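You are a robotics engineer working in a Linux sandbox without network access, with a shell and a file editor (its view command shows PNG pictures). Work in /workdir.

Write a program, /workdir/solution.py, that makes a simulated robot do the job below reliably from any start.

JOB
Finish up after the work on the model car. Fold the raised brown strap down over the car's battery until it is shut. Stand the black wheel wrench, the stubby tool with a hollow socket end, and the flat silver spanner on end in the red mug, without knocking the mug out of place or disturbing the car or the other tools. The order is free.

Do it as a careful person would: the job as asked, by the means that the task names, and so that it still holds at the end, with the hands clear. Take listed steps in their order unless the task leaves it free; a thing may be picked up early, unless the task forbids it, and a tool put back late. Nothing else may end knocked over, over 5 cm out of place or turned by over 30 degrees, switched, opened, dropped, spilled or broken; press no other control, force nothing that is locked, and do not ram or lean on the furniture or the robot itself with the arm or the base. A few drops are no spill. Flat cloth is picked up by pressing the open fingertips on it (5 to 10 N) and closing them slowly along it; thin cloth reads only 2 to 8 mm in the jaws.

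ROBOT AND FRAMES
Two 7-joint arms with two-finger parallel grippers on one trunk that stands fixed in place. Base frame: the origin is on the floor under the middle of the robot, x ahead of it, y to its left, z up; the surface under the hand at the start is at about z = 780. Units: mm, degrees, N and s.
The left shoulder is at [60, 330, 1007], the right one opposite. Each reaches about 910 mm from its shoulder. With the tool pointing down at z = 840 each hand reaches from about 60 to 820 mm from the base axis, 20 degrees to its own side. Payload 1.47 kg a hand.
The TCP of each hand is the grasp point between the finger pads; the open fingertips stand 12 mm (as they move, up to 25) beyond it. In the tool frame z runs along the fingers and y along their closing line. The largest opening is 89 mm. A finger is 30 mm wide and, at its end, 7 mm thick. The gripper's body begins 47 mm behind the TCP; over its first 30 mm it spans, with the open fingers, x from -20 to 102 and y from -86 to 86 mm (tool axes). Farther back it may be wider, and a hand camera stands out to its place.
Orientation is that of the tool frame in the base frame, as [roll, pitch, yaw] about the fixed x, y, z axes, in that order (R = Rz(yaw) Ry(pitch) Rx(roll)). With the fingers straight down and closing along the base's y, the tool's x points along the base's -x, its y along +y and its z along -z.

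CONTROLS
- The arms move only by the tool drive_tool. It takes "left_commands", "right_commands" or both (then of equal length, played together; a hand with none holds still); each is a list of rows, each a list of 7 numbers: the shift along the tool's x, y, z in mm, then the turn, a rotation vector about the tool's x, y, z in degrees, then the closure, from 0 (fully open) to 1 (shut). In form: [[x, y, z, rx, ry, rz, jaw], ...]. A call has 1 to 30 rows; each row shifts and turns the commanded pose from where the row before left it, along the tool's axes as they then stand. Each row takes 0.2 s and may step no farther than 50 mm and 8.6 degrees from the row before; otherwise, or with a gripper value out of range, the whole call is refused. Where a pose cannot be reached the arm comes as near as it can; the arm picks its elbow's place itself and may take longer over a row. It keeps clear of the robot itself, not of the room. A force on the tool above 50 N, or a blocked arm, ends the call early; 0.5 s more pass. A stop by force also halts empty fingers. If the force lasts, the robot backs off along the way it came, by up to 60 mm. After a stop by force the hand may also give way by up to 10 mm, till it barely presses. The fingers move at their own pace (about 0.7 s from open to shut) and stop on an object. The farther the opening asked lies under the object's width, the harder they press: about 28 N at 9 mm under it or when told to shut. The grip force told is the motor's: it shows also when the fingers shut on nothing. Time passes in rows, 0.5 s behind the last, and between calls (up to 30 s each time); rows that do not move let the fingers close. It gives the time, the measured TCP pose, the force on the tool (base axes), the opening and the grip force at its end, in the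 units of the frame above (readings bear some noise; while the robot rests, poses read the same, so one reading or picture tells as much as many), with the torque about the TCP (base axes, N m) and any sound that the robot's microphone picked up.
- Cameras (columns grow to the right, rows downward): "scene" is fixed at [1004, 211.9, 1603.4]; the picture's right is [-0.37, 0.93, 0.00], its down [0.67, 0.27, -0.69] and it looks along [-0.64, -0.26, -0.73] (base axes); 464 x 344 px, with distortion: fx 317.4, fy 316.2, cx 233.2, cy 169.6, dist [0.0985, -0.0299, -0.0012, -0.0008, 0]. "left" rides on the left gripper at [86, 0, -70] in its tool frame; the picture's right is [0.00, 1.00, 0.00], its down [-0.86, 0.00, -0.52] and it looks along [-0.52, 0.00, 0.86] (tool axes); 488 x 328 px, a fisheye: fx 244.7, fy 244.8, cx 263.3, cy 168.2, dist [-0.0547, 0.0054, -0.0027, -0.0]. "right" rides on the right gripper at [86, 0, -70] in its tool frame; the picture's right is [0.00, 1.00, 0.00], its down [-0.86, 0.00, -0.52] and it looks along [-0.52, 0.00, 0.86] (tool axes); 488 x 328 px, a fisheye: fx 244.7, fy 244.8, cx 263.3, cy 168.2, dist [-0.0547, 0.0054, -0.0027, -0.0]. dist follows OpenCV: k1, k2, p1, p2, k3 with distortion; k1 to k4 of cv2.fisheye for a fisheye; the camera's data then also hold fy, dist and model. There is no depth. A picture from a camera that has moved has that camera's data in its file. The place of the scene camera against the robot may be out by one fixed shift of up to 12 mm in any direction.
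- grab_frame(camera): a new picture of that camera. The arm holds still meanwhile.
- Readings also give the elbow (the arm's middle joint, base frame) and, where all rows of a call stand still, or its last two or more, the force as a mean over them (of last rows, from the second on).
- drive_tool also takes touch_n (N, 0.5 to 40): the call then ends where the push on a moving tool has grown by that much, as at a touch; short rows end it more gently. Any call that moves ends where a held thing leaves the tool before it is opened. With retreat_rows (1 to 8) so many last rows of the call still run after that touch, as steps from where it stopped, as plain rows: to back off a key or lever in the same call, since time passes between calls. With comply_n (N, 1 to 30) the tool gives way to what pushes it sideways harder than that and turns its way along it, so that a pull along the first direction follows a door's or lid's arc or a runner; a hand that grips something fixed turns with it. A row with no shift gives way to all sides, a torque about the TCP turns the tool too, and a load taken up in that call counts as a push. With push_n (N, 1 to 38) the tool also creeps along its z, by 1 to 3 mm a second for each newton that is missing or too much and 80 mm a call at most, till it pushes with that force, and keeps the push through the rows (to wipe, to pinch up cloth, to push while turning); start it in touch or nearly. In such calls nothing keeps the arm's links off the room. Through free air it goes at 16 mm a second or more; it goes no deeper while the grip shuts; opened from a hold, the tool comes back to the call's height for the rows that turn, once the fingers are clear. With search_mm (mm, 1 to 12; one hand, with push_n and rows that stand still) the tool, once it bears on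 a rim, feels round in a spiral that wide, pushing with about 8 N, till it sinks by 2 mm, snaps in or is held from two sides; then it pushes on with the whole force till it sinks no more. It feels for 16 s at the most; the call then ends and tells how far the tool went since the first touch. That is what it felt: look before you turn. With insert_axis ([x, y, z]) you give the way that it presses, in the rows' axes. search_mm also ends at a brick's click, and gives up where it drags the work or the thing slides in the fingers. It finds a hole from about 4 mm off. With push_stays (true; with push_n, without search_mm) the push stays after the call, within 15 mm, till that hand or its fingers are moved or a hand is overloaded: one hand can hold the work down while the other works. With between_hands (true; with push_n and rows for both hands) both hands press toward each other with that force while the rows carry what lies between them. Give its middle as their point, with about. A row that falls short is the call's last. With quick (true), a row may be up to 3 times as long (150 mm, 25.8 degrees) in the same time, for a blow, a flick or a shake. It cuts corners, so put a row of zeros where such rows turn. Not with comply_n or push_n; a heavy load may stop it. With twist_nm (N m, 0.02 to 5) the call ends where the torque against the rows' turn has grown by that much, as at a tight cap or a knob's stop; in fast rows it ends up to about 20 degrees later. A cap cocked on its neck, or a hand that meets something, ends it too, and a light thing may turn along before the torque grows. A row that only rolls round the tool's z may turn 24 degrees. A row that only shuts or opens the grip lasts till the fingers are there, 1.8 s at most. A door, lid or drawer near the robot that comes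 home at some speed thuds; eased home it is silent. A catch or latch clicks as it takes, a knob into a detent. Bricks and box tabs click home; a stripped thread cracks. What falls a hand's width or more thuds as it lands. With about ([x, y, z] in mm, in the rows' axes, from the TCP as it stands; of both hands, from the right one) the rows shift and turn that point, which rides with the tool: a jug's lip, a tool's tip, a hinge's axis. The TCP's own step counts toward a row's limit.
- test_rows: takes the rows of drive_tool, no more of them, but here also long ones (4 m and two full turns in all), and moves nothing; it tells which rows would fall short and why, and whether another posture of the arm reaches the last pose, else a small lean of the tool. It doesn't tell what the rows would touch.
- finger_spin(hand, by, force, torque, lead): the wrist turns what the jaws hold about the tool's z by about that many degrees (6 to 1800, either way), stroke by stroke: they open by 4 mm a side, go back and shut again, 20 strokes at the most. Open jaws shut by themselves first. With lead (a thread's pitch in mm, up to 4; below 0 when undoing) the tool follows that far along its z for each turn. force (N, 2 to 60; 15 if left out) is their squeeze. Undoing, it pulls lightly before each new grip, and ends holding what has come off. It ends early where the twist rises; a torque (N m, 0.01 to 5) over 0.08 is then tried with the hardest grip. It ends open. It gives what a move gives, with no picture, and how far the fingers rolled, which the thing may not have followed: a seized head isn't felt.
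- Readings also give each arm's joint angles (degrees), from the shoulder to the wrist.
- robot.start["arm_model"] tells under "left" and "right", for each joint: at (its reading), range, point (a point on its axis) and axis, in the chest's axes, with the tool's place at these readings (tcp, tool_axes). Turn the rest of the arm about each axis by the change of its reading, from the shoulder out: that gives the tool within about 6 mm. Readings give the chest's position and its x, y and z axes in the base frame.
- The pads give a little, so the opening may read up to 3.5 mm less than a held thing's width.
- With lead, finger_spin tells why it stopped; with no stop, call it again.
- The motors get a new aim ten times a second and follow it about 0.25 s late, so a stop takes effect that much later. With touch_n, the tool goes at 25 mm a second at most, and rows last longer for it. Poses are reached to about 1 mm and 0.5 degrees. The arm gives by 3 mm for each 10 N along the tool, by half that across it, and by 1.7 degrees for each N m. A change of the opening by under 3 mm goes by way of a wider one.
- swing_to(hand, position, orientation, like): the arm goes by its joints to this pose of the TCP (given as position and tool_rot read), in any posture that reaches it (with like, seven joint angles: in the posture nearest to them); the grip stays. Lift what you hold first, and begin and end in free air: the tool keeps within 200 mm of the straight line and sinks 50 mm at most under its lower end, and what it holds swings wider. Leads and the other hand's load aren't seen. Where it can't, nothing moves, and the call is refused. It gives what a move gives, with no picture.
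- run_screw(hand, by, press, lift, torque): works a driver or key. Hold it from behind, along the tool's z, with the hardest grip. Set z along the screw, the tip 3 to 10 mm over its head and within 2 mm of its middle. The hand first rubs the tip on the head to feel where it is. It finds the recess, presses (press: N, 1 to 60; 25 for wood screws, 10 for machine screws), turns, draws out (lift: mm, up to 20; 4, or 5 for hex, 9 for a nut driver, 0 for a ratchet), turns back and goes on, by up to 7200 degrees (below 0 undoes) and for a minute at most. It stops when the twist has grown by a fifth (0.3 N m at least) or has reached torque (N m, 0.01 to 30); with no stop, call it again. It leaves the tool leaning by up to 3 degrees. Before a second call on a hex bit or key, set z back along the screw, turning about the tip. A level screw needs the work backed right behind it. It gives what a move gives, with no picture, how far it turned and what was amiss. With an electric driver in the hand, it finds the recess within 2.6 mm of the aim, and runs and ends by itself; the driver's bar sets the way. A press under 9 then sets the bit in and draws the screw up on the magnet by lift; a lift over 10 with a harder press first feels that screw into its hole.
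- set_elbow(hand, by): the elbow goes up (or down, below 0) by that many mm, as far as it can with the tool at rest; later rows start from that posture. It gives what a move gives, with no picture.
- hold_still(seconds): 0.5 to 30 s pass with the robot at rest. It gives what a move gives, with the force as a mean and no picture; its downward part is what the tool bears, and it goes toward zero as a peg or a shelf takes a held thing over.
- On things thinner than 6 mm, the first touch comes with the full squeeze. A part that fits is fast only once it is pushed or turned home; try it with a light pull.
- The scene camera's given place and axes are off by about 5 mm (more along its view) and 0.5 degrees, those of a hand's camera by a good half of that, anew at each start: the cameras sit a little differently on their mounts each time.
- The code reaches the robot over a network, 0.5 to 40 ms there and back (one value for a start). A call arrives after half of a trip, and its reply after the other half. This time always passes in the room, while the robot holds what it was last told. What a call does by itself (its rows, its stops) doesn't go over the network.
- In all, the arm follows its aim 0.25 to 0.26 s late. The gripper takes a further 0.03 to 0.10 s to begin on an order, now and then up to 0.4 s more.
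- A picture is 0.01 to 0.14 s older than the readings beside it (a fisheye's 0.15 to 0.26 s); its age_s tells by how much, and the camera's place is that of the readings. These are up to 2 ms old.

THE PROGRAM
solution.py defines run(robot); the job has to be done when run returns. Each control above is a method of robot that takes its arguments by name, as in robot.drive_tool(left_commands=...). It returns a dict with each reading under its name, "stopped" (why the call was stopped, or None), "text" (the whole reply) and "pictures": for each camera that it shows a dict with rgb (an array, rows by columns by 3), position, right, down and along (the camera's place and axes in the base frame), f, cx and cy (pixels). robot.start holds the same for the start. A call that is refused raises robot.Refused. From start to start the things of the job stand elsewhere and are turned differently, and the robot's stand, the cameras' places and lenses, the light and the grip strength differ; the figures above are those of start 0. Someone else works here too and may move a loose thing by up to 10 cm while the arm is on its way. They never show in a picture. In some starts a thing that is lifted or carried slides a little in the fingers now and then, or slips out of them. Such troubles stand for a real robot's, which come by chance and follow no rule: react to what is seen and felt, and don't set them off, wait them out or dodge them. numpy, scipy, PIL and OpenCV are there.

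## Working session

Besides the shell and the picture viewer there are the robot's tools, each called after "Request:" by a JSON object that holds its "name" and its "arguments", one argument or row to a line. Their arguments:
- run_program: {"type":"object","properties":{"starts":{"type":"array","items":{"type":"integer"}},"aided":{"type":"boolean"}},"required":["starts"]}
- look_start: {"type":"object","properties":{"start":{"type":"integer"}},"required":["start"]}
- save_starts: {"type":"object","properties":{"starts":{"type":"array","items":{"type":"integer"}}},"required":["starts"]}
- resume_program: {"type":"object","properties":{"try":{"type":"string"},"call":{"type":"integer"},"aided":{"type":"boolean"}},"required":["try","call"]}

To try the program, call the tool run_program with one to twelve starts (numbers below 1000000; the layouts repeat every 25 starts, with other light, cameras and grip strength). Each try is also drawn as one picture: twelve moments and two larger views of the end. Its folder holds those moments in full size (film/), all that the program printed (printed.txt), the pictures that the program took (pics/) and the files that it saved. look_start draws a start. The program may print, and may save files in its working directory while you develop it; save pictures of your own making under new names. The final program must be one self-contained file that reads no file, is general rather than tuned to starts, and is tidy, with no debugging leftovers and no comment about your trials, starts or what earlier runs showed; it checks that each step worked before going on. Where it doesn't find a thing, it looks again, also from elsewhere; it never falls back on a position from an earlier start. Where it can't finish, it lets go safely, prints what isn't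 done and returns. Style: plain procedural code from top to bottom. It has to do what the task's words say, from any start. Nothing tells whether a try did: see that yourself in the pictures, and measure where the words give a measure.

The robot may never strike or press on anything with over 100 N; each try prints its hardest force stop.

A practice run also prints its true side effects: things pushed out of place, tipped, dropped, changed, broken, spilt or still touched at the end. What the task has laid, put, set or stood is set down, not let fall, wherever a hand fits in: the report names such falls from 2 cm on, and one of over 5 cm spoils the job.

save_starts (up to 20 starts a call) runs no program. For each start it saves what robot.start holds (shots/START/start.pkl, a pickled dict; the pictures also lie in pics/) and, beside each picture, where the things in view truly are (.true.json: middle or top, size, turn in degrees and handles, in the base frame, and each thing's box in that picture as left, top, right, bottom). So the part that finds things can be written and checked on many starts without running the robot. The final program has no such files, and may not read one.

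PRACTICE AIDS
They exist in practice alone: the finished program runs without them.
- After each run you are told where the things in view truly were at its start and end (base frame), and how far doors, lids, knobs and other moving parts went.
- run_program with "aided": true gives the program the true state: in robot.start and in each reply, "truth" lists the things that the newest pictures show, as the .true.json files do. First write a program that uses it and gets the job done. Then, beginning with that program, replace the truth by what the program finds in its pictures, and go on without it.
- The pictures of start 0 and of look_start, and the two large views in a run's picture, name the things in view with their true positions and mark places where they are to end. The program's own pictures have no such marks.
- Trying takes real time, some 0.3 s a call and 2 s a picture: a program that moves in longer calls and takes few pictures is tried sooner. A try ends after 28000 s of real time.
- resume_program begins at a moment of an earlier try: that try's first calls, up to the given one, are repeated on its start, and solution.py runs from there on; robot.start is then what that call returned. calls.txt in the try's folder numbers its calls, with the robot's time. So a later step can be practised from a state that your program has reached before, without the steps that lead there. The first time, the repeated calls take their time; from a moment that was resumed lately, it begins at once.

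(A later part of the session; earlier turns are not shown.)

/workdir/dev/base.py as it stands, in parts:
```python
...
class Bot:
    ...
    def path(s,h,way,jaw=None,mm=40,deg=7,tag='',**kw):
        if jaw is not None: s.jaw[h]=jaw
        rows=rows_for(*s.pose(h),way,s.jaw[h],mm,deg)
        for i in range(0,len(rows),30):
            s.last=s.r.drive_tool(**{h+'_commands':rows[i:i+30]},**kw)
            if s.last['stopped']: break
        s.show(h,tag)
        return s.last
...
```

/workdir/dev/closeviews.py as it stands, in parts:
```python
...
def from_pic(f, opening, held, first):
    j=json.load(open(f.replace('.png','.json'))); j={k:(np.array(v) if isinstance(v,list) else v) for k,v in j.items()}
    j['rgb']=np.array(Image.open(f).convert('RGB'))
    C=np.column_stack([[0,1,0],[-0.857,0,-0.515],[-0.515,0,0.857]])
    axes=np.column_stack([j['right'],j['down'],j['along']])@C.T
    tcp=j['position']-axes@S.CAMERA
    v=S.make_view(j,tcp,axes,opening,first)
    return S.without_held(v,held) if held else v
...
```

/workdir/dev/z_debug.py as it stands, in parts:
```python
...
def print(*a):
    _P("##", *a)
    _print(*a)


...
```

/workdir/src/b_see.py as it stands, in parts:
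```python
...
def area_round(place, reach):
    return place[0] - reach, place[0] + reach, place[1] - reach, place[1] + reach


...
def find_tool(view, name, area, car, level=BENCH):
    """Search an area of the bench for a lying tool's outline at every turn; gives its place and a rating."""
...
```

Request:
{"name": "run_program", "arguments": {
  "starts": [312,313,314,315,316,317,318,319,320,321,322,323],
  "aided": false
}}

```text
start 312: the program ran to its end; ended at 231 s after 116 calls; force stops 0; side effects: none; picture: runs/022_start312/film.png
truly, at the start (base frame, mm): wheel wrench middle [441.0, -235.0, 793.0], turned -136.0 degrees; mug middle [280.0, -179.0, 827.0], turned -70.0 degrees; car stand middle [792.0, -16.0, 818.0], turned -90.0 degrees; spanner middle [426.0, 207.0, 784.0], turned -79.0 degrees; left battery strap middle [753.0, -108.0, 953.0], turned to 60.0 degrees (shut 0.0, open 100.0); rear left wheel nut middle [650.0, -176.0, 880.0], turned -90.0 degrees; rear left body pad middle [700.0, -234.0, 955.0], turned to -0.0 degrees (shut -12.0, open 12.0); rear left wheel middle [672.0, -176.0, 880.0], turned -90.0 degrees; rear left tyre warmer middle [671.0, -176.0, 879.0], turned -90.0 degrees; marker pen middle [340.0, 180.0, 789.0], turned -90.0 degrees; front left wheel nut middle [650.0, 154.0, 880.0], turned -90.0 degrees
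truly, at the end (base frame, mm): wheel wrench middle [262.0, -179.0, 850.0], turned 82.0 degrees; mug middle [280.0, -179.0, 827.0], turned -70.0 degrees; car stand middle [792.0, -16.0, 818.0], turned -90.0 degrees; spanner middle [290.0, -137.0, 869.0], turned 56.0 degrees; left battery strap middle [754.0, -65.0, 881.0], turned to -0.0 degrees (shut 0.0, open 100.0)
truly, parts that move: left battery strap turns from 0 (shut) to 100 (open) degrees: 60 at the start, -0 to 60 on the way, -0 at the end; rear left body pad turns from -12 (shut) to 12 (open) degrees: -0 at the start, -0 to -0 on the way, -0 at the end; right battery strap turns from 0 (shut) to 100 (open) degrees: -0 at the start, -0 to -0 on the way, -0 at the end; motor fan rotor turns from 0 (shut) to 360 (open) degrees: 0 at the start, 0 to 0 on the way, -0 at the end; rear right body pad turns from -12 (shut) to 12 (open) degrees: -0 at the start, -0 to -0 on the way, -0 at the end; front left wheel hub turns from 0 (shut) to 360 (open) degrees: -0 at the start, -0 to -0 on the way, -0 at the end; front left steering knuckle turns from -18 (shut) to 18 (open) degrees: 0 at the start, 0 to 0 on the way, 0 at the end; rear left wheel hub turns from 0 (shut) to 360 (open) degrees: 0 at the start, 0 to 0 on the way, 0 at the end
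Wrench: the wrench has moved
The strap is shut and both tools stand in the mug.

start 313: the program ran to its end; ended at 260 s after 131 calls; force stops 0; side effects: none; picture: runs/022_start313/film.png
truly, at the start (base frame, mm): wheel wrench middle [209.0, -206.0, 793.0], turned -94.0 degrees; mug middle [321.0, -120.0, 827.0], turned -162.0 degrees; car stand middle [742.0, 85.0, 818.0], turned -90.0 degrees; spanner middle [348.0, 331.0, 784.0], turned -103.0 degrees; left battery strap middle [704.0, -8.0, 953.0], turned to 60.0 degrees (shut 0.0, open 100.0); rear left body pad middle [650.0, -134.0, 955.0], turned to -0.0 degrees (shut -12.0, open 12.0); rear left wheel middle [622.0, -76.0, 880.0], turned -90.0 degrees; rear left tyre warmer middle [622.0, -76.0, 879.0], turned -90.0 degrees; front left wheel nut middle [600.0, 254.0, 880.0], turned -90.0 degrees; front left wheel middle [622.0, 254.0, 880.0], turned -90.0 degrees; marker pen middle [290.0, 280.0, 789.0], turned -90.0 degrees; front left tyre warmer middle [622.0, 254.0, 879.0], turned -90.0 degrees; front left steering knuckle middle [632.0, 254.0, 882.0], turned to 0.0 degrees (shut -18.0, open 18.0)
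truly, at the end (base frame, mm): wheel wrench middle [326.0, -127.0, 850.0], turned 37.0 degrees; mug middle [321.0, -120.0, 827.0], turned -162.0 degrees; car stand middle [742.0, 85.0, 818.0], turned -90.0 degrees; spanner middle [357.0, -90.0, 869.0], turned -133.0 degrees; left battery strap middle [704.0, 35.0, 881.0], turned to -0.0 degrees (shut 0.0, open 100.0)
truly, parts that move: left battery strap turns from 0 (shut) to 100 (open) degrees: 60 at the start, -0 to 60 on the way, -0 at the end; rear left body pad turns from -12 (shut) to 12 (open) degrees: -0 at the start, -0 to -0 on the way, -0 at the end; front left steering knuckle turns from -18 (shut) to 18 (open) degrees: 0 at the start, 0 to 0 on the way, 0 at the end; rear right body pad turns from -12 (shut) to 12 (open) degrees: -0 at the start, -0 to -0 on the way, -0 at the end; right battery strap turns from 0 (shut) to 100 (open) degrees: -0 at the start, -0 to -0 on the way, -0 at the end; motor fan rotor turns from 0 (shut) to 360 (open) degrees: 0 at the start, 0 to 0 on the way, -0 at the end; middle body pad turns from -4 (shut) to 44 (open) degrees: -0 at the start, -0 to -0 on the way, -0 at the end; rear left wheel hub turns from 0 (shut) to 360 (open) degrees: 0 at the start, 0 to 0 on the way, 0 at the end
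The strap is shut and both tools stand in the mug.

start 314: the program ran to its end; ended at 235 s after 121 calls; force stops 0; side effects: none; picture: runs/022_start314/film.png
truly, at the start (base frame, mm): wheel wrench middle [296.0, -223.0, 793.0], turned 30.0 degrees; mug middle [324.0, -9.0, 827.0], turned -162.0 degrees; car stand middle [792.0, -16.0, 818.0], turned -90.0 degrees; spanner middle [404.0, 266.0, 784.0], turned -99.0 degrees; left battery strap middle [753.0, -108.0, 953.0], turned to 60.0 degrees (shut 0.0, open 100.0); marker pen middle [340.0, 180.0, 789.0], turned -90.0 degrees; front left wheel nut middle [650.0, 154.0, 880.0], turned -90.0 degrees; front left wheel middle [672.0, 154.0, 880.0], turned -90.0 degrees; front left tyre warmer middle [672.0, 154.0, 879.0], turned -90.0 degrees; front left steering knuckle middle [682.0, 154.0, 882.0], turned to 0.0 degrees (shut -18.0, open 18.0); rear left body pad middle [700.0, -234.0, 955.0], turned to -0.0 degrees (shut -12.0, open 12.0); rear left wheel nut middle [650.0, -176.0, 880.0], turned -90.0 degrees; rear left wheel middle [672.0, -176.0, 880.0], turned -90.0 degrees; rear left tyre warmer middle [671.0, -176.0, 879.0], turned -90.0 degrees; front left body pad middle [740.0, 237.0, 922.0], turned to -0.0 degrees (shut -12.0, open 12.0); motor fan rotor middle [729.0, 50.0, 876.0], turned to 0.0 degrees (shut 0.0, open 360.0)
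truly, at the end (base frame, mm): wheel wrench middle [329.0, -20.0, 850.0], turned -124.0 degrees; mug middle [324.0, -9.0, 827.0], turned -162.0 degrees; car stand middle [792.0, -16.0, 818.0], turned -90.0 degrees; spanner middle [367.0, -22.0, 872.0], turned -34.0 degrees; left battery strap middle [754.0, -65.0, 881.0], turned to -0.0 degrees (shut 0.0, open 100.0)
truly, parts that move: left battery strap turns from 0 (shut) to 100 (open) degrees: 60 at the start, -0 to 60 on the way, -0 at the end; front left steering knuckle turns from -18 (shut) to 18 (open) degrees: 0 at the start, 0 to 0 on the way, 0 at the end; rear left body pad turns from -12 (shut) to 12 (open) degrees: -0 at the start, -0 to -0 on the way, -0 at the end; front left body pad turns from -12 (shut) to 12 (open) degrees: -0 at the start, -0 to -0 on the way, -0 at the end; motor fan rotor turns from 0 (shut) to 360 (open) degrees: 0 at the start, 0 to 0 on the way, -0 at the end; rear right body pad turns from -12 (shut) to 12 (open) degrees: -0 at the start, -0 to -0 on the way, -0 at the end; right battery strap turns from 0 (shut) to 100 (open) degrees: -0 at the start, -0 to -0 on the way, -0 at the end; middle body pad turns from -4 (shut) to 44 (open) degrees: -0 at the start, -0 to -0 on the way, -0 at the end
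Spanner: the spanner does not sit in the fingers as it should
The strap is shut and both tools stand in the mug.

start 315: the program ran to its end; ended at 229 s after 116 calls; force stops 0; side effects: none; picture: runs/022_start315/film.png
truly, at the start (base frame, mm): wheel wrench middle [416.0, -225.0, 793.0], turned -130.0 degrees; mug middle [493.0, 9.0, 827.0], turned 97.0 degrees; car stand middle [792.0, 34.0, 818.0], turned -90.0 degrees; spanner middle [323.0, 104.0, 784.0], turned -161.0 degrees; left battery strap middle [753.0, -58.0, 953.0], turned to 60.0 degrees (shut 0.0, open 100.0); rear left body pad middle [700.0, -184.0, 955.0], turned to -0.0 degrees (shut -12.0, open 12.0); rear left wheel middle [672.0, -126.0, 880.0], turned -90.0 degrees; rear left tyre warmer middle [671.0, -126.0, 879.0], turned -90.0 degrees; marker pen middle [340.0, 230.0, 789.0], turned -90.0 degrees
truly, at the end (base frame, mm): wheel wrench middle [505.0, -4.0, 850.0], turned 131.0 degrees; mug middle [493.0, 9.0, 827.0], turned 97.0 degrees; car stand middle [792.0, 34.0, 818.0], turned -90.0 degrees; spanner middle [494.0, -41.0, 872.0], turned -99.0 degrees; left battery strap middle [754.0, -15.0, 881.0], turned to -0.0 degrees (shut 0.0, open 100.0)
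truly, parts that move: left battery strap turns from 0 (shut) to 100 (open) degrees: 60 at the start, -0 to 60 on the way, -0 at the end; rear left body pad turns from -12 (shut) to 12 (open) degrees: -0 at the start, -0 to -0 on the way, -0 at the end; rear right body pad turns from -12 (shut) to 12 (open) degrees: -0 at the start, -0 to -0 on the way, -0 at the end; right battery strap turns from 0 (shut) to 100 (open) degrees: -0 at the start, -0 to -0 on the way, -0 at the end; motor fan rotor turns from 0 (shut) to 360 (open) degrees: 0 at the start, 0 to 0 on the way, -0 at the end; middle body pad turns from -4 (shut) to 44 (open) degrees: -0 at the start, -0 to -0 on the way, -0 at the end; front left wheel hub turns from 0 (shut) to 360 (open) degrees: -0 at the start, -0 to -0 on the way, -0 at the end; rear left wheel hub turns from 0 (shut) to 360 (open) degrees: 0 at the start, 0 to 0 on the way, 0 at the end
Wrench: the wrench has moved
The strap is shut and both tools stand in the mug.

start 316: the program ran to its end; ended at 217 s after 115 calls; force stops 0; side effects: none; picture: runs/022_start316/film.png
truly, at the start (base frame, mm): wheel wrench middle [430.0, -115.0, 793.0], turned 57.0 degrees; mug middle [319.0, -175.0, 827.0], turned -106.0 degrees; car stand middle [742.0, 34.0, 818.0], turned -90.0 degrees; spanner middle [324.0, 49.0, 784.0], turned 95.0 degrees; left battery strap middle [703.0, -58.0, 953.0], turned to 60.0 degrees (shut 0.0, open 100.0); rear left body pad middle [650.0, -184.0, 955.0], turned to -0.0 degrees (shut -12.0, open 12.0); rear left wheel nut middle [600.0, -126.0, 880.0], turned -90.0 degrees; front left wheel middle [622.0, 204.0, 880.0], turned -90.0 degrees; front left tyre warmer middle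 [622.0, 204.0, 879.0], turned -90.0 degrees; marker pen middle [290.0, 230.0, 789.0], turned -90.0 degrees; rear left wheel middle [622.0, -126.0, 880.0], turned -90.0 degrees; rear left tyre warmer middle [621.0, -126.0, 879.0], turned -90.0 degrees; motor fan rotor middle [679.0, 100.0, 876.0], turned to 0.0 degrees (shut 0.0, open 360.0); black battery plug middle [689.0, 46.0, 888.0], turned -90.0 degrees; black battery lead middle [736.0, 69.0, 923.0]
truly, at the end (base frame, mm): wheel wrench middle [307.0, -167.0, 850.0], turned 96.0 degrees; mug middle [319.0, -175.0, 827.0], turned -106.0 degrees; car stand middle [742.0, 34.0, 818.0], turned -90.0 degrees; spanner middle [355.0, -158.0, 869.0], turned 1.0 degrees; left battery strap middle [704.0, -15.0, 881.0], turned to -0.0 degrees (shut 0.0, open 100.0)
truly, parts that move: left battery strap turns from 0 (shut) to 100 (open) degrees: 60 at the start, -0 to 60 on the way, -0 at the end; rear left body pad turns from -12 (shut) to 12 (open) degrees: -0 at the start, -0 to -0 on the way, -0 at the end; motor fan rotor turns from 0 (shut) to 360 (open) degrees: 0 at the start, 0 to 0 on the way, -0 at the end; right battery strap turns from 0 (shut) to 100 (open) degrees: -0 at the start, -0 to -0 on the way, -0 at the end; rear right body pad turns from -12 (shut) to 12 (open) degrees: -0 at the start, -0 to -0 on the way, -0 at the end; middle body pad turns from -4 (shut) to 44 (open) degrees: -0 at the start, -0 to -0 on the way, -0 at the end; rear left wheel hub turns from 0 (shut) to 360 (open) degrees: 0 at the start, 0 to 0 on the way, 0 at the end; front left wheel hub turns from 0 (shut) to 360 (open) degrees: -0 at the start, -0 to -0 on the way, -0 at the end
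Wrench: the wrench has moved
The strap is shut and both tools stand in the mug.

start 317: the program ran to its end; ended at 216 s after 120 calls; force stops 0; side effects: none; picture: runs/022_start317/film.png
truly, at the start (base frame, mm): wheel wrench middle [521.0, -409.0, 793.0], turned 92.0 degrees; mug middle [475.0, -175.0, 827.0], turned -153.0 degrees; car stand middle [842.0, 34.0, 818.0], turned -90.0 degrees; spanner middle [367.0, 111.0, 784.0], turned 172.0 degrees; left battery strap middle [803.0, -58.0, 953.0], turned to 60.0 degrees (shut 0.0, open 100.0); marker pen middle [390.0, 230.0, 789.0], turned -90.0 degrees
truly, at the end (base frame, mm): wheel wrench middle [493.0, -184.0, 850.0], turned 61.0 degrees; mug middle [475.0, -175.0, 827.0], turned -153.0 degrees; car stand middle [842.0, 34.0, 818.0], turned -90.0 degrees; spanner middle [481.0, -138.0, 870.0], turned 101.0 degrees; left battery strap middle [804.0, -15.0, 881.0], turned to -0.0 degrees (shut 0.0, open 100.0)
truly, parts that move: left battery strap turns from 0 (shut) to 100 (open) degrees: 60 at the start, -0 to 60 on the way, -0 at the end; rear left body pad turns from -12 (shut) to 12 (open) degrees: -0 at the start, -0 to -0 on the way, -0 at the end; rear right body pad turns from -12 (shut) to 12 (open) degrees: -0 at the start, -0 to -0 on the way, -0 at the end; right battery strap turns from 0 (shut) to 100 (open) degrees: -0 at the start, -0 to -0 on the way, -0 at the end; motor fan rotor turns from 0 (shut) to 360 (open) degrees: 0 at the start, 0 to 0 on the way, -0 at the end; front left steering knuckle turns from -18 (shut) to 18 (open) degrees: 0 at the start, 0 to 0 on the way, 0 at the end; front left wheel hub turns from 0 (shut) to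 360 (open) degrees: -0 at the start, -0 to -0 on the way, -0 at the end; rear left wheel hub turns from 0 (shut) to 360 (open) degrees: 0 at the start, 0 to 0 on the way, 0 at the end
Wrench: the wrench slipped out of the fingers
The strap is shut and both tools stand in the mug.

start 318: the program ran to its end; ended at 273 s after 148 calls; force stops 0; side effects: none; picture: runs/022_start318/film.png
truly, at the start (base frame, mm): wheel wrench middle [384.0, -361.0, 793.0], turned -47.0 degrees; mug middle [308.0, -158.0, 827.0], turned 116.0 degrees; car stand middle [792.0, -16.0, 818.0], turned -90.0 degrees; spanner middle [520.0, 161.0, 784.0], turned -95.0 degrees; left battery strap middle [753.0, -108.0, 953.0], turned to 60.0 degrees (shut 0.0, open 100.0); rear left body pad middle [700.0, -234.0, 955.0], turned to -0.0 degrees (shut -12.0, open 12.0); rear left wheel middle [672.0, -176.0, 880.0], turned -90.0 degrees; rear left tyre warmer middle [671.0, -176.0, 879.0], turned -90.0 degrees; front left wheel nut middle [650.0, 154.0, 880.0], turned -90.0 degrees; marker pen middle [340.0, 180.0, 789.0], turned -90.0 degrees
truly, at the end (base frame, mm): wheel wrench middle [315.0, -191.0, 850.0], turned 135.0 degrees; mug middle [308.0, -158.0, 827.0], turned 116.0 degrees; car stand middle [792.0, -16.0, 818.0], turned -90.0 degrees; spanner middle [316.0, -143.0, 870.0], turned 86.0 degrees; left battery strap middle [754.0, -65.0, 881.0], turned to -0.0 degrees (shut 0.0, open 100.0)
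truly, parts that move: left battery strap turns from 0 (shut) to 100 (open) degrees: 60 at the start, -0 to 60 on the way, -0 at the end; rear left body pad turns from -12 (shut) to 12 (open) degrees: -0 at the start, -0 to -0 on the way, -0 at the end; rear right body pad turns from -12 (shut) to 12 (open) degrees: -0 at the start, -0 to -0 on the way, -0 at the end; right battery strap turns from 0 (shut) to 100 (open) degrees: -0 at the start, -0 to -0 on the way, -0 at the end; rear left wheel hub turns from 0 (shut) to 360 (open) degrees: 0 at the start, 0 to 0 on the way, 0 at the end; motor fan rotor turns from 0 (shut) to 360 (open) degrees: 0 at the start, 0 to 0 on the way, -0 at the end; front left steering knuckle turns from -18 (shut) to 18 (open) degrees: 0 at the start, 0 to 0 on the way, 0 at the end; front left wheel hub turns from 0 (shut) to 360 (open) degrees: -0 at the start, -0 to -0 on the way, -0 at the end
Wrench: the wrench has moved
Wrench: the wrench slipped out of the fingers
The strap is shut and both tools stand in the mug.

start 319: the program ran to its end; ended at 240 s after 118 calls; force stops 0; side effects: none; picture: runs/022_start319/film.png
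truly, at the start (base frame, mm): wheel wrench middle [358.0, -176.0, 793.0], turned 140.0 degrees; mug middle [467.0, -67.0, 827.0], turned 175.0 degrees; car stand middle [792.0, 84.0, 818.0], turned -90.0 degrees; spanner middle [445.0, 433.0, 784.0], turned 60.0 degrees; left battery strap middle [754.0, -8.0, 953.0], turned to 60.0 degrees (shut 0.0, open 100.0); marker pen middle [340.0, 280.0, 789.0], turned -90.0 degrees; rear left body pad middle [700.0, -134.0, 955.0], turned to -0.0 degrees (shut -12.0, open 12.0); rear left wheel middle [672.0, -76.0, 880.0], turned -90.0 degrees; front left wheel middle [672.0, 254.0, 880.0], turned -90.0 degrees; rear left tyre warmer middle [671.0, -76.0, 879.0], turned -90.0 degrees; front left tyre warmer middle [672.0, 254.0, 879.0], turned -90.0 degrees
truly, at the end (base frame, mm): wheel wrench middle [477.0, -83.0, 850.0], turned -166.0 degrees; mug middle [467.0, -67.0, 827.0], turned 175.0 degrees; car stand middle [792.0, 84.0, 818.0], turned -90.0 degrees; spanner middle [501.0, -41.0, 873.0], turned 60.0 degrees; left battery strap middle [754.0, 35.0, 881.0], turned to -0.0 degrees (shut 0.0, open 100.0)
truly, parts that move: left battery strap turns from 0 (shut) to 100 (open) degrees: 60 at the start, -0 to 60 on the way, -0 at the end; rear left body pad turns from -12 (shut) to 12 (open) degrees: -0 at the start, -0 to -0 on the way, -0 at the end; rear right body pad turns from -12 (shut) to 12 (open) degrees: -0 at the start, -0 to -0 on the way, -0 at the end; right battery strap turns from 0 (shut) to 100 (open) degrees: -0 at the start, -0 to -0 on the way, -0 at the end; motor fan rotor turns from 0 (shut) to 360 (open) degrees: 0 at the start, 0 to 0 on the way, -0 at the end; rear left wheel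 hub turns from 0 (shut) to 360 (open) degrees: 0 at the start, 0 to 0 on the way, 0 at the end; front left steering knuckle turns from -18 (shut) to 18 (open) degrees: 0 at the start, 0 to 0 on the way, 0 at the end; front left wheel hub turns from 0 (shut) to 360 (open) degrees: -0 at the start, -0 to -0 on the way, -0 at the end
Wrench: the wrench has moved
The strap is shut and both tools stand in the mug.

start 320: the program ran to its end; ended at 207 s after 103 calls; force stops 0; side effects: none; picture: runs/022_start320/film.png
truly, at the start (base frame, mm): wheel wrench middle [358.0, -293.0, 793.0], turned 109.0 degrees; mug middle [251.0, -71.0, 827.0], turned -12.0 degrees; car stand middle [742.0, 34.0, 818.0], turned -90.0 degrees; spanner middle [358.0, 177.0, 784.0], turned -81.0 degrees; left battery strap middle [703.0, -58.0, 953.0], turned to 60.0 degrees (shut 0.0, open 100.0); marker pen middle [290.0, 230.0, 789.0], turned -90.0 degrees; front left wheel middle [622.0, 204.0, 880.0], turned -90.0 degrees; front left tyre warmer middle [622.0, 204.0, 879.0], turned -90.0 degrees; rear left body pad middle [650.0, -184.0, 955.0], turned to -0.0 degrees (shut -12.0, open 12.0); front left steering knuckle middle [632.0, 204.0, 882.0], turned to 0.0 degrees (shut -18.0, open 18.0); rear left wheel nut middle [600.0, -126.0, 880.0], turned -90.0 degrees; rear left wheel middle [622.0, -126.0, 880.0], turned -90.0 degrees; rear left tyre warmer middle [621.0, -126.0, 879.0], turned -90.0 degrees; motor fan rotor middle [679.0, 100.0, 876.0], turned to 0.0 degrees (shut 0.0, open 360.0); black battery plug middle [689.0, 46.0, 888.0], turned -90.0 degrees; black battery lead middle [736.0, 69.0, 923.0]
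truly, at the end (base frame, mm): wheel wrench middle [216.0, -75.0, 850.0], turned 9.0 degrees; mug middle [251.0, -71.0, 827.0], turned -12.0 degrees; car stand middle [742.0, 34.0, 818.0], turned -90.0 degrees; spanner middle [261.0, -51.0, 872.0], turned 27.0 degrees; left battery strap middle [704.0, -15.0, 881.0], turned to -0.0 degrees (shut 0.0, open 100.0)
truly, parts that move: left battery strap turns from 0 (shut) to 100 (open) degrees: 60 at the start, -0 to 60 on the way, -0 at the end; rear left body pad turns from -12 (shut) to 12 (open) degrees: -0 at the start, -0 to -0 on the way, -0 at the end; front left steering knuckle turns from -18 (shut) to 18 (open) degrees: 0 at the start, 0 to 0 on the way, 0 at the end; motor fan rotor turns from 0 (shut) to 360 (open) degrees: 0 at the start, 0 to 0 on the way, -0 at the end; rear right body pad turns from -12 (shut) to 12 (open) degrees: -0 at the start, -0 to -0 on the way, -0 at the end; right battery strap turns from 0 (shut) to 100 (open) degrees: -0 at the start, -0 to -0 on the way, -0 at the end; middle body pad turns from -4 (shut) to 44 (open) degrees: -0 at the start, -0 to -0 on the way, -0 at the end; rear left wheel hub turns from 0 (shut) to 360 (open) degrees: 0 at the start, 0 to 0 on the way, 0 at the end
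The strap is shut and both tools stand in the mug.

start 321: the program ran to its end; ended at 189 s after 99 calls; force stops 0; side effects: none; picture: runs/022_start321/film.png
truly, at the start (base frame, mm): wheel wrench middle [430.0, -324.0, 793.0], turned 116.0 degrees; mug middle [464.0, -64.0, 827.0], turned 55.0 degrees; car stand middle [842.0, 85.0, 818.0], turned -90.0 degrees; spanner middle [512.0, 438.0, 784.0], turned -127.0 degrees; left battery strap middle [804.0, -8.0, 953.0], turned to 60.0 degrees (shut 0.0, open 100.0); marker pen middle [390.0, 280.0, 789.0], turned -90.0 degrees
truly, at the end (base frame, mm): wheel wrench middle [465.0, -94.0, 850.0], turned -117.0 degrees; mug middle [464.0, -64.0, 827.0], turned 55.0 degrees; car stand middle [842.0, 85.0, 818.0], turned -90.0 degrees; spanner middle [433.0, -54.0, 873.0], turned 128.0 degrees; left battery strap middle [804.0, 35.0, 881.0], turned to -0.0 degrees (shut 0.0, open 100.0)
truly, parts that move: left battery strap turns from 0 (shut) to 100 (open) degrees: 60 at the start, -0 to 60 on the way, -0 at the end; rear left body pad turns from -12 (shut) to 12 (open) degrees: -0 at the start, -0 to -0 on the way, -0 at the end; rear right body pad turns from -12 (shut) to 12 (open) degrees: -0 at the start, -0 to -0 on the way, -0 at the end; right battery strap turns from 0 (shut) to 100 (open) degrees: -0 at the start, -0 to -0 on the way, -0 at the end; motor fan rotor turns from 0 (shut) to 360 (open) degrees: 0 at the start, 0 to 0 on the way, -0 at the end; front left steering knuckle turns from -18 (shut) to 18 (open) degrees: 0 at the start, 0 to 0 on the way, 0 at the end; front left wheel hub turns from 0 (shut) to 360 (open) degrees: -0 at the start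, -0 to -0 on the way, -0 at the end; rear left wheel hub turns from 0 (shut) to 360 (open) degrees: 0 at the start, 0 to 0 on the way, 0 at the end
The strap is shut and both tools stand in the mug.

start 322: the program ran to its end; ended at 203 s after 102 calls; force stops 0; side effects: none; picture: runs/022_start322/film.png
truly, at the start (base frame, mm): wheel wrench middle [342.0, -245.0, 793.0], turned -39.0 degrees; mug middle [297.0, -50.0, 827.0], turned -126.0 degrees; car stand middle [742.0, 34.0, 818.0], turned -90.0 degrees; spanner middle [369.0, 347.0, 784.0], turned 85.0 degrees; left battery strap middle [703.0, -58.0, 953.0], turned to 60.0 degrees (shut 0.0, open 100.0); rear left body pad middle [650.0, -184.0, 955.0], turned to -0.0 degrees (shut -12.0, open 12.0); rear left wheel middle [622.0, -126.0, 880.0], turned -90.0 degrees; rear left tyre warmer middle [621.0, -126.0, 879.0], turned -90.0 degrees; front left wheel nut middle [600.0, 204.0, 880.0], turned -90.0 degrees; front left wheel middle [622.0, 204.0, 880.0], turned -90.0 degrees; front left tyre warmer middle [622.0, 204.0, 879.0], turned -90.0 degrees
truly, at the end (base frame, mm): wheel wrench middle [292.0, -32.0, 850.0], turned -123.0 degrees; mug middle [297.0, -50.0, 827.0], turned -126.0 degrees; car stand middle [742.0, 34.0, 818.0], turned -90.0 degrees; spanner middle [335.0, -19.0, 871.0], turned 24.0 degrees; left battery strap middle [704.0, -15.0, 881.0], turned to -0.0 degrees (shut 0.0, open 100.0)
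truly, parts that move: left battery strap turns from 0 (shut) to 100 (open) degrees: 60 at the start, -0 to 60 on the way, -0 at the end; rear left body pad turns from -12 (shut) to 12 (open) degrees: -0 at the start, -0 to -0 on the way, -0 at the end; rear right body pad turns from -12 (shut) to 12 (open) degrees: -0 at the start, -0 to -0 on the way, -0 at the end; right battery strap turns from 0 (shut) to 100 (open) degrees: -0 at the start, -0 to -0 on the way, -0 at the end; motor fan rotor turns from 0 (shut) to 360 (open) degrees: 0 at the start, 0 to 0 on the way, -0 at the end; middle body pad turns from -4 (shut) to 44 (open) degrees: -0 at the start, -0 to -0 on the way, -0 at the end; rear left wheel hub turns from 0 (shut) to 360 (open) degrees: 0 at the start, 0 to 0 on the way, 0 at the end; front left wheel hub turns from 0 (shut) to 360 (open) degrees: -0 at the start, -0 to -0 on the way, -0 at the end
The strap is shut and both tools stand in the mug.

start 323: the program ran to its end; ended at 231 s after 123 calls; force stops 0; side effects: none; picture: runs/022_start323/film.png
truly, at the start (base frame, mm): wheel wrench middle [221.0, -130.0, 793.0], turned 26.0 degrees; mug middle [267.0, 86.0, 827.0], turned 59.0 degrees; car stand middle [742.0, 85.0, 818.0], turned -90.0 degrees; spanner middle [451.0, 296.0, 784.0], turned 80.0 degrees; left battery strap middle [704.0, -8.0, 953.0], turned to 60.0 degrees (shut 0.0, open 100.0); marker pen middle [290.0, 280.0, 789.0], turned -90.0 degrees; front left wheel middle [622.0, 254.0, 880.0], turned -90.0 degrees; front left tyre warmer middle [622.0, 254.0, 879.0], turned -90.0 degrees; front left steering knuckle middle [632.0, 254.0, 882.0], turned to 0.0 degrees (shut -18.0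, open 18.0); rear left body pad middle [650.0, -134.0, 955.0], turned to -0.0 degrees (shut -12.0, open 12.0)
truly, at the end (base frame, mm): wheel wrench middle [252.0, 85.0, 850.0], turned 57.0 degrees; mug middle [267.0, 86.0, 827.0], turned 59.0 degrees; car stand middle [742.0, 85.0, 818.0], turned -90.0 degrees; spanner middle [280.0, 47.0, 873.0], turned -47.0 degrees; left battery strap middle [704.0, 35.0, 881.0], turned to -0.0 degrees (shut 0.0, open 100.0)
truly, parts that move: left battery strap turns from 0 (shut) to 100 (open) degrees: 60 at the start, -0 to 60 on the way, -0 at the end; front left steering knuckle turns from -18 (shut) to 18 (open) degrees: 0 at the start, 0 to 0 on the way, 0 at the end; rear left body pad turns from -12 (shut) to 12 (open) degrees: -0 at the start, -0 to -0 on the way, -0 at the end; rear right body pad turns from -12 (shut) to 12 (open) degrees: -0 at the start, -0 to -0 on the way, -0 at the end; right battery strap turns from 0 (shut) to 100 (open) degrees: -0 at the start, -0 to -0 on the way, -0 at the end; motor fan rotor turns from 0 (shut) to 360 (open) degrees: 0 at the start, 0 to 0 on the way, -0 at the end; middle body pad turns from -4 (shut) to 44 (open) degrees: -0 at the start, -0 to -0 on the way, -0 at the end; front left wheel hub turns from 0 (shut) to 360 (open) degrees: -0 at the start, -0 to -0 on the way, -0 at the end
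Wrench: the wrench slipped out of the fingers
The strap is shut and both tools stand in the mug.
```

```bash
cd /workdir; cat > /tmp/ends.py <<'E'
import glob, cv2, numpy as np, sys, json
tiles=[]
for d in sorted(glob.glob(f'/workdir/runs/{sys.argv[1]}_start*')):
    fs=sorted(f for f in glob.glob(d+'/pics/*.png') if 'scene' not in f)
    im=cv2.imread(fs[-1])
    r=np.log(im[...,2]+12.)-np.log(im[...,1]+12.)
    m=cv2.blur((r>0.7).astype(np.float32),(41,41)); m[:, :120]=0; m[:,400:]=0
    y,x=np.unravel_index(m.argmax(),m.shape)
    big=cv2.copyMakeBorder(im,100,100,100,100,cv2.BORDER_CONSTANT)
    t=cv2.resize(big[y+100-65:y+100+95,x+100-80:x+100+80],None,fx=2,fy=2,interpolation=cv2.INTER_CUBIC)
    t=cv2.rotate(t,cv2.ROTATE_180)
    cv2.putText(t,d[-3:],(5,20),0,0.7,(0,255,255),2); tiles.append(t)
while len(tiles)%4: tiles.append(np.zeros_like(tiles[0]))
cv2.imwrite('/tmp/ends.png',np.vstack([np.hstack(tiles[i:i+4]) for i in range(0,len(tiles),4)]))
E
python3 /tmp/ends.py 022; ls runs/022_start314/pics/*.png | xargs -n1 basename | tr '\n' ' '; echo; cat runs/022_start314/calls.txt | sed -n 55,100p | tr '\n' ';'
```

```text
000_left.png 000_right.png 000_scene.png 004_right.png 006_right.png 009_right.png 024_right.png 026_right.png 028_right.png 033_left.png 037_left.png 040_left.png 046_left.png 053_left.png 056_left.png 059_left.png 061_left.png 074_left.png 076_left.png 078_left.png 081_left.png 085_left.png 088_left.png 100_left.png 104_right.png 109_right.png 111_right.png 117_right.png 122_right.png 125_right.png 128_right.png 130_right.png 141_right.png 144_right.png 146_right.png 
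55 110.0 s drive_tool;56 112.1 s swing_to;57 113.2 s drive_tool;58 113.2 s grab_frame;59 115.2 s swing_to;60 115.2 s grab_frame;61 117.8 s swing_to;62 117.8 s grab_frame;63 127.5 s swing_to;64 127.5 s grab_frame;65 130.9 s test_rows;66 132.0 s drive_tool;67 133.8 s drive_tool;68 133.8 s grab_frame;69 137.3 s drive_tool;70 137.3 s grab_frame;71 140.4 s drive_tool;72 143.3 s drive_tool;73 144.0 s drive_tool;74 145.2 s drive_tool;75 146.3 s drive_tool;76 146.3 s test_rows;77 147.6 s drive_tool;78 149.6 s drive_tool;79 150.9 s swing_to;80 152.0 s drive_tool;81 152.0 s grab_frame;82 158.2 s swing_to;83 162.8 s swing_to;84 162.8 s grab_frame;85 166.6 s test_rows;86 167.9 s drive_tool;87 169.6 s drive_tool;88 169.7 s grab_frame;89 173.4 s drive_tool;90 173.4 s grab_frame;91 176.6 s drive_tool;92 179.4 s drive_tool;93 180.1 s drive_tool;94 181.2 s drive_tool;95 181.2 s grab_frame;96 183.8 s drive_tool;97 186.2 s test_rows;98 191.3 s drive_tool;99 191.4 s grab_frame;100 192.8 s test_rows;
```

View /tmp/ends.png

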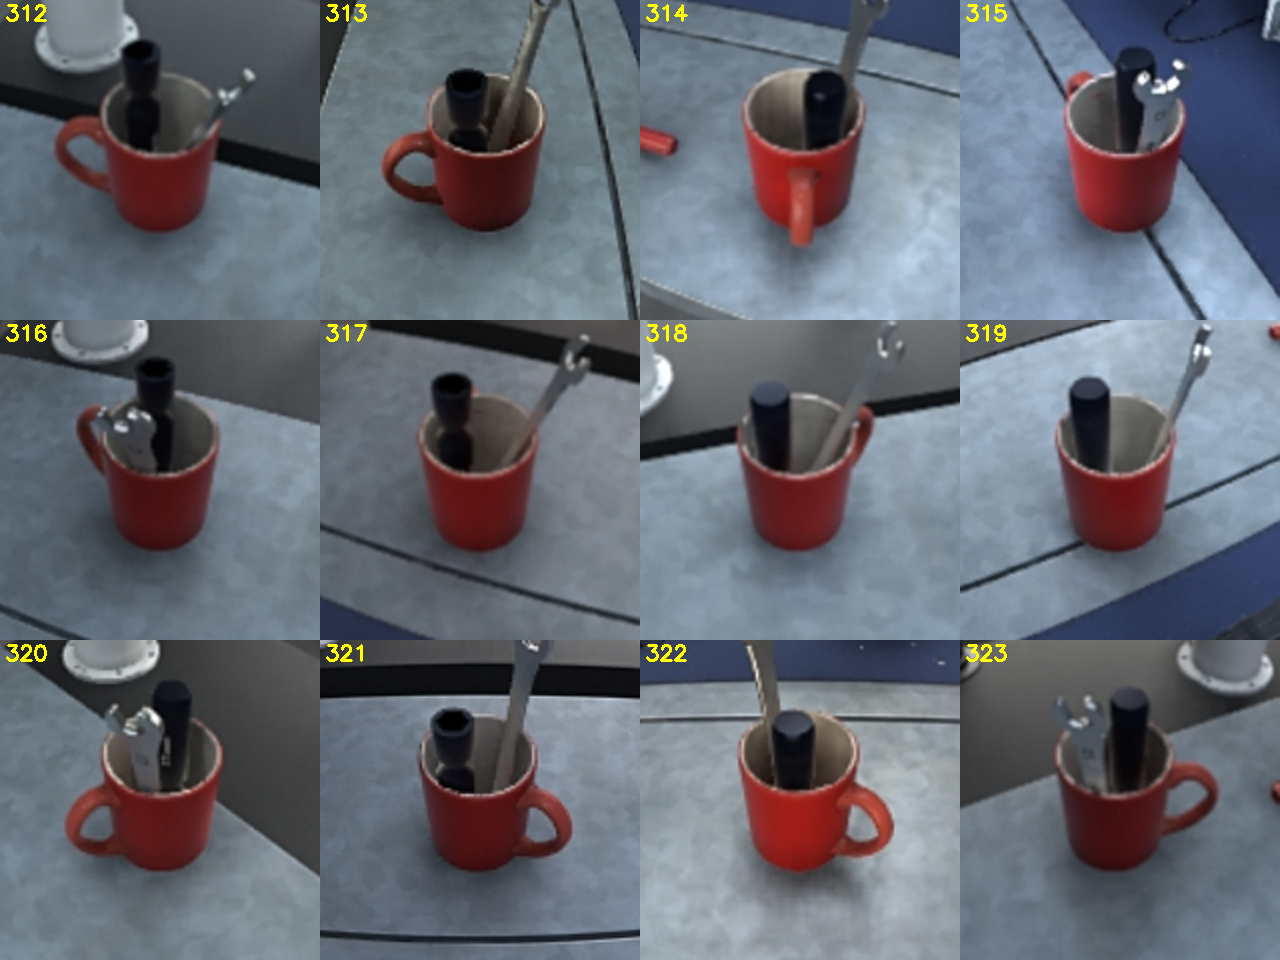

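```bash
cd /workdir; ./MONT 022_start314 81 85 88 100 104 111; cat > /tmp/t4.py <<'E'
import sys; sys.path.insert(0,'/workdir/dev')
from closeviews import *
cams={h:{'shift':np.zeros(3)} for h in S.HANDS}
for h in S.HANDS:
    v=from_pic(f'runs/022_start314/pics/000_{h}.png',89,None,cams[h])
for n,h,o in ((81,'left',89),(85,'left',33),(88,'left',33),(100,'left',89),(104,'right',89)):
    v=from_pic(f'runs/022_start314/pics/{n:03d}_{h}.png',o,None,cams[h])
    print(n,v['tcp'],S.find_tool(v,'spanner',S.area_round([404,266],150),None))
E
python3 /tmp/t4.py
```

```text
81 [ 392.57  218.5  1068.24] (array([403.  , 268.5 , 259.85, 780.  ]), np.float64(0.4482556916821888))
85 [394.89 217.42 878.43] (array([405., 266., 261., 780.]), np.float64(0.4669640855010085))
88 [395.58 215.86 841.24] (array([403. , 260.5, 260.3, 780. ]), np.float64(0.4695393070197845))
100 [ 413.26  237.38 1083.43] (array([455.  , 181.5 , 268.85, 780.  ]), np.float64(0.3871634068086529))
104 [ 453.02  131.99 1068.85] (array([449. , 190.5, 267. , 780. ]), np.float64(0.34651142475104163))
```

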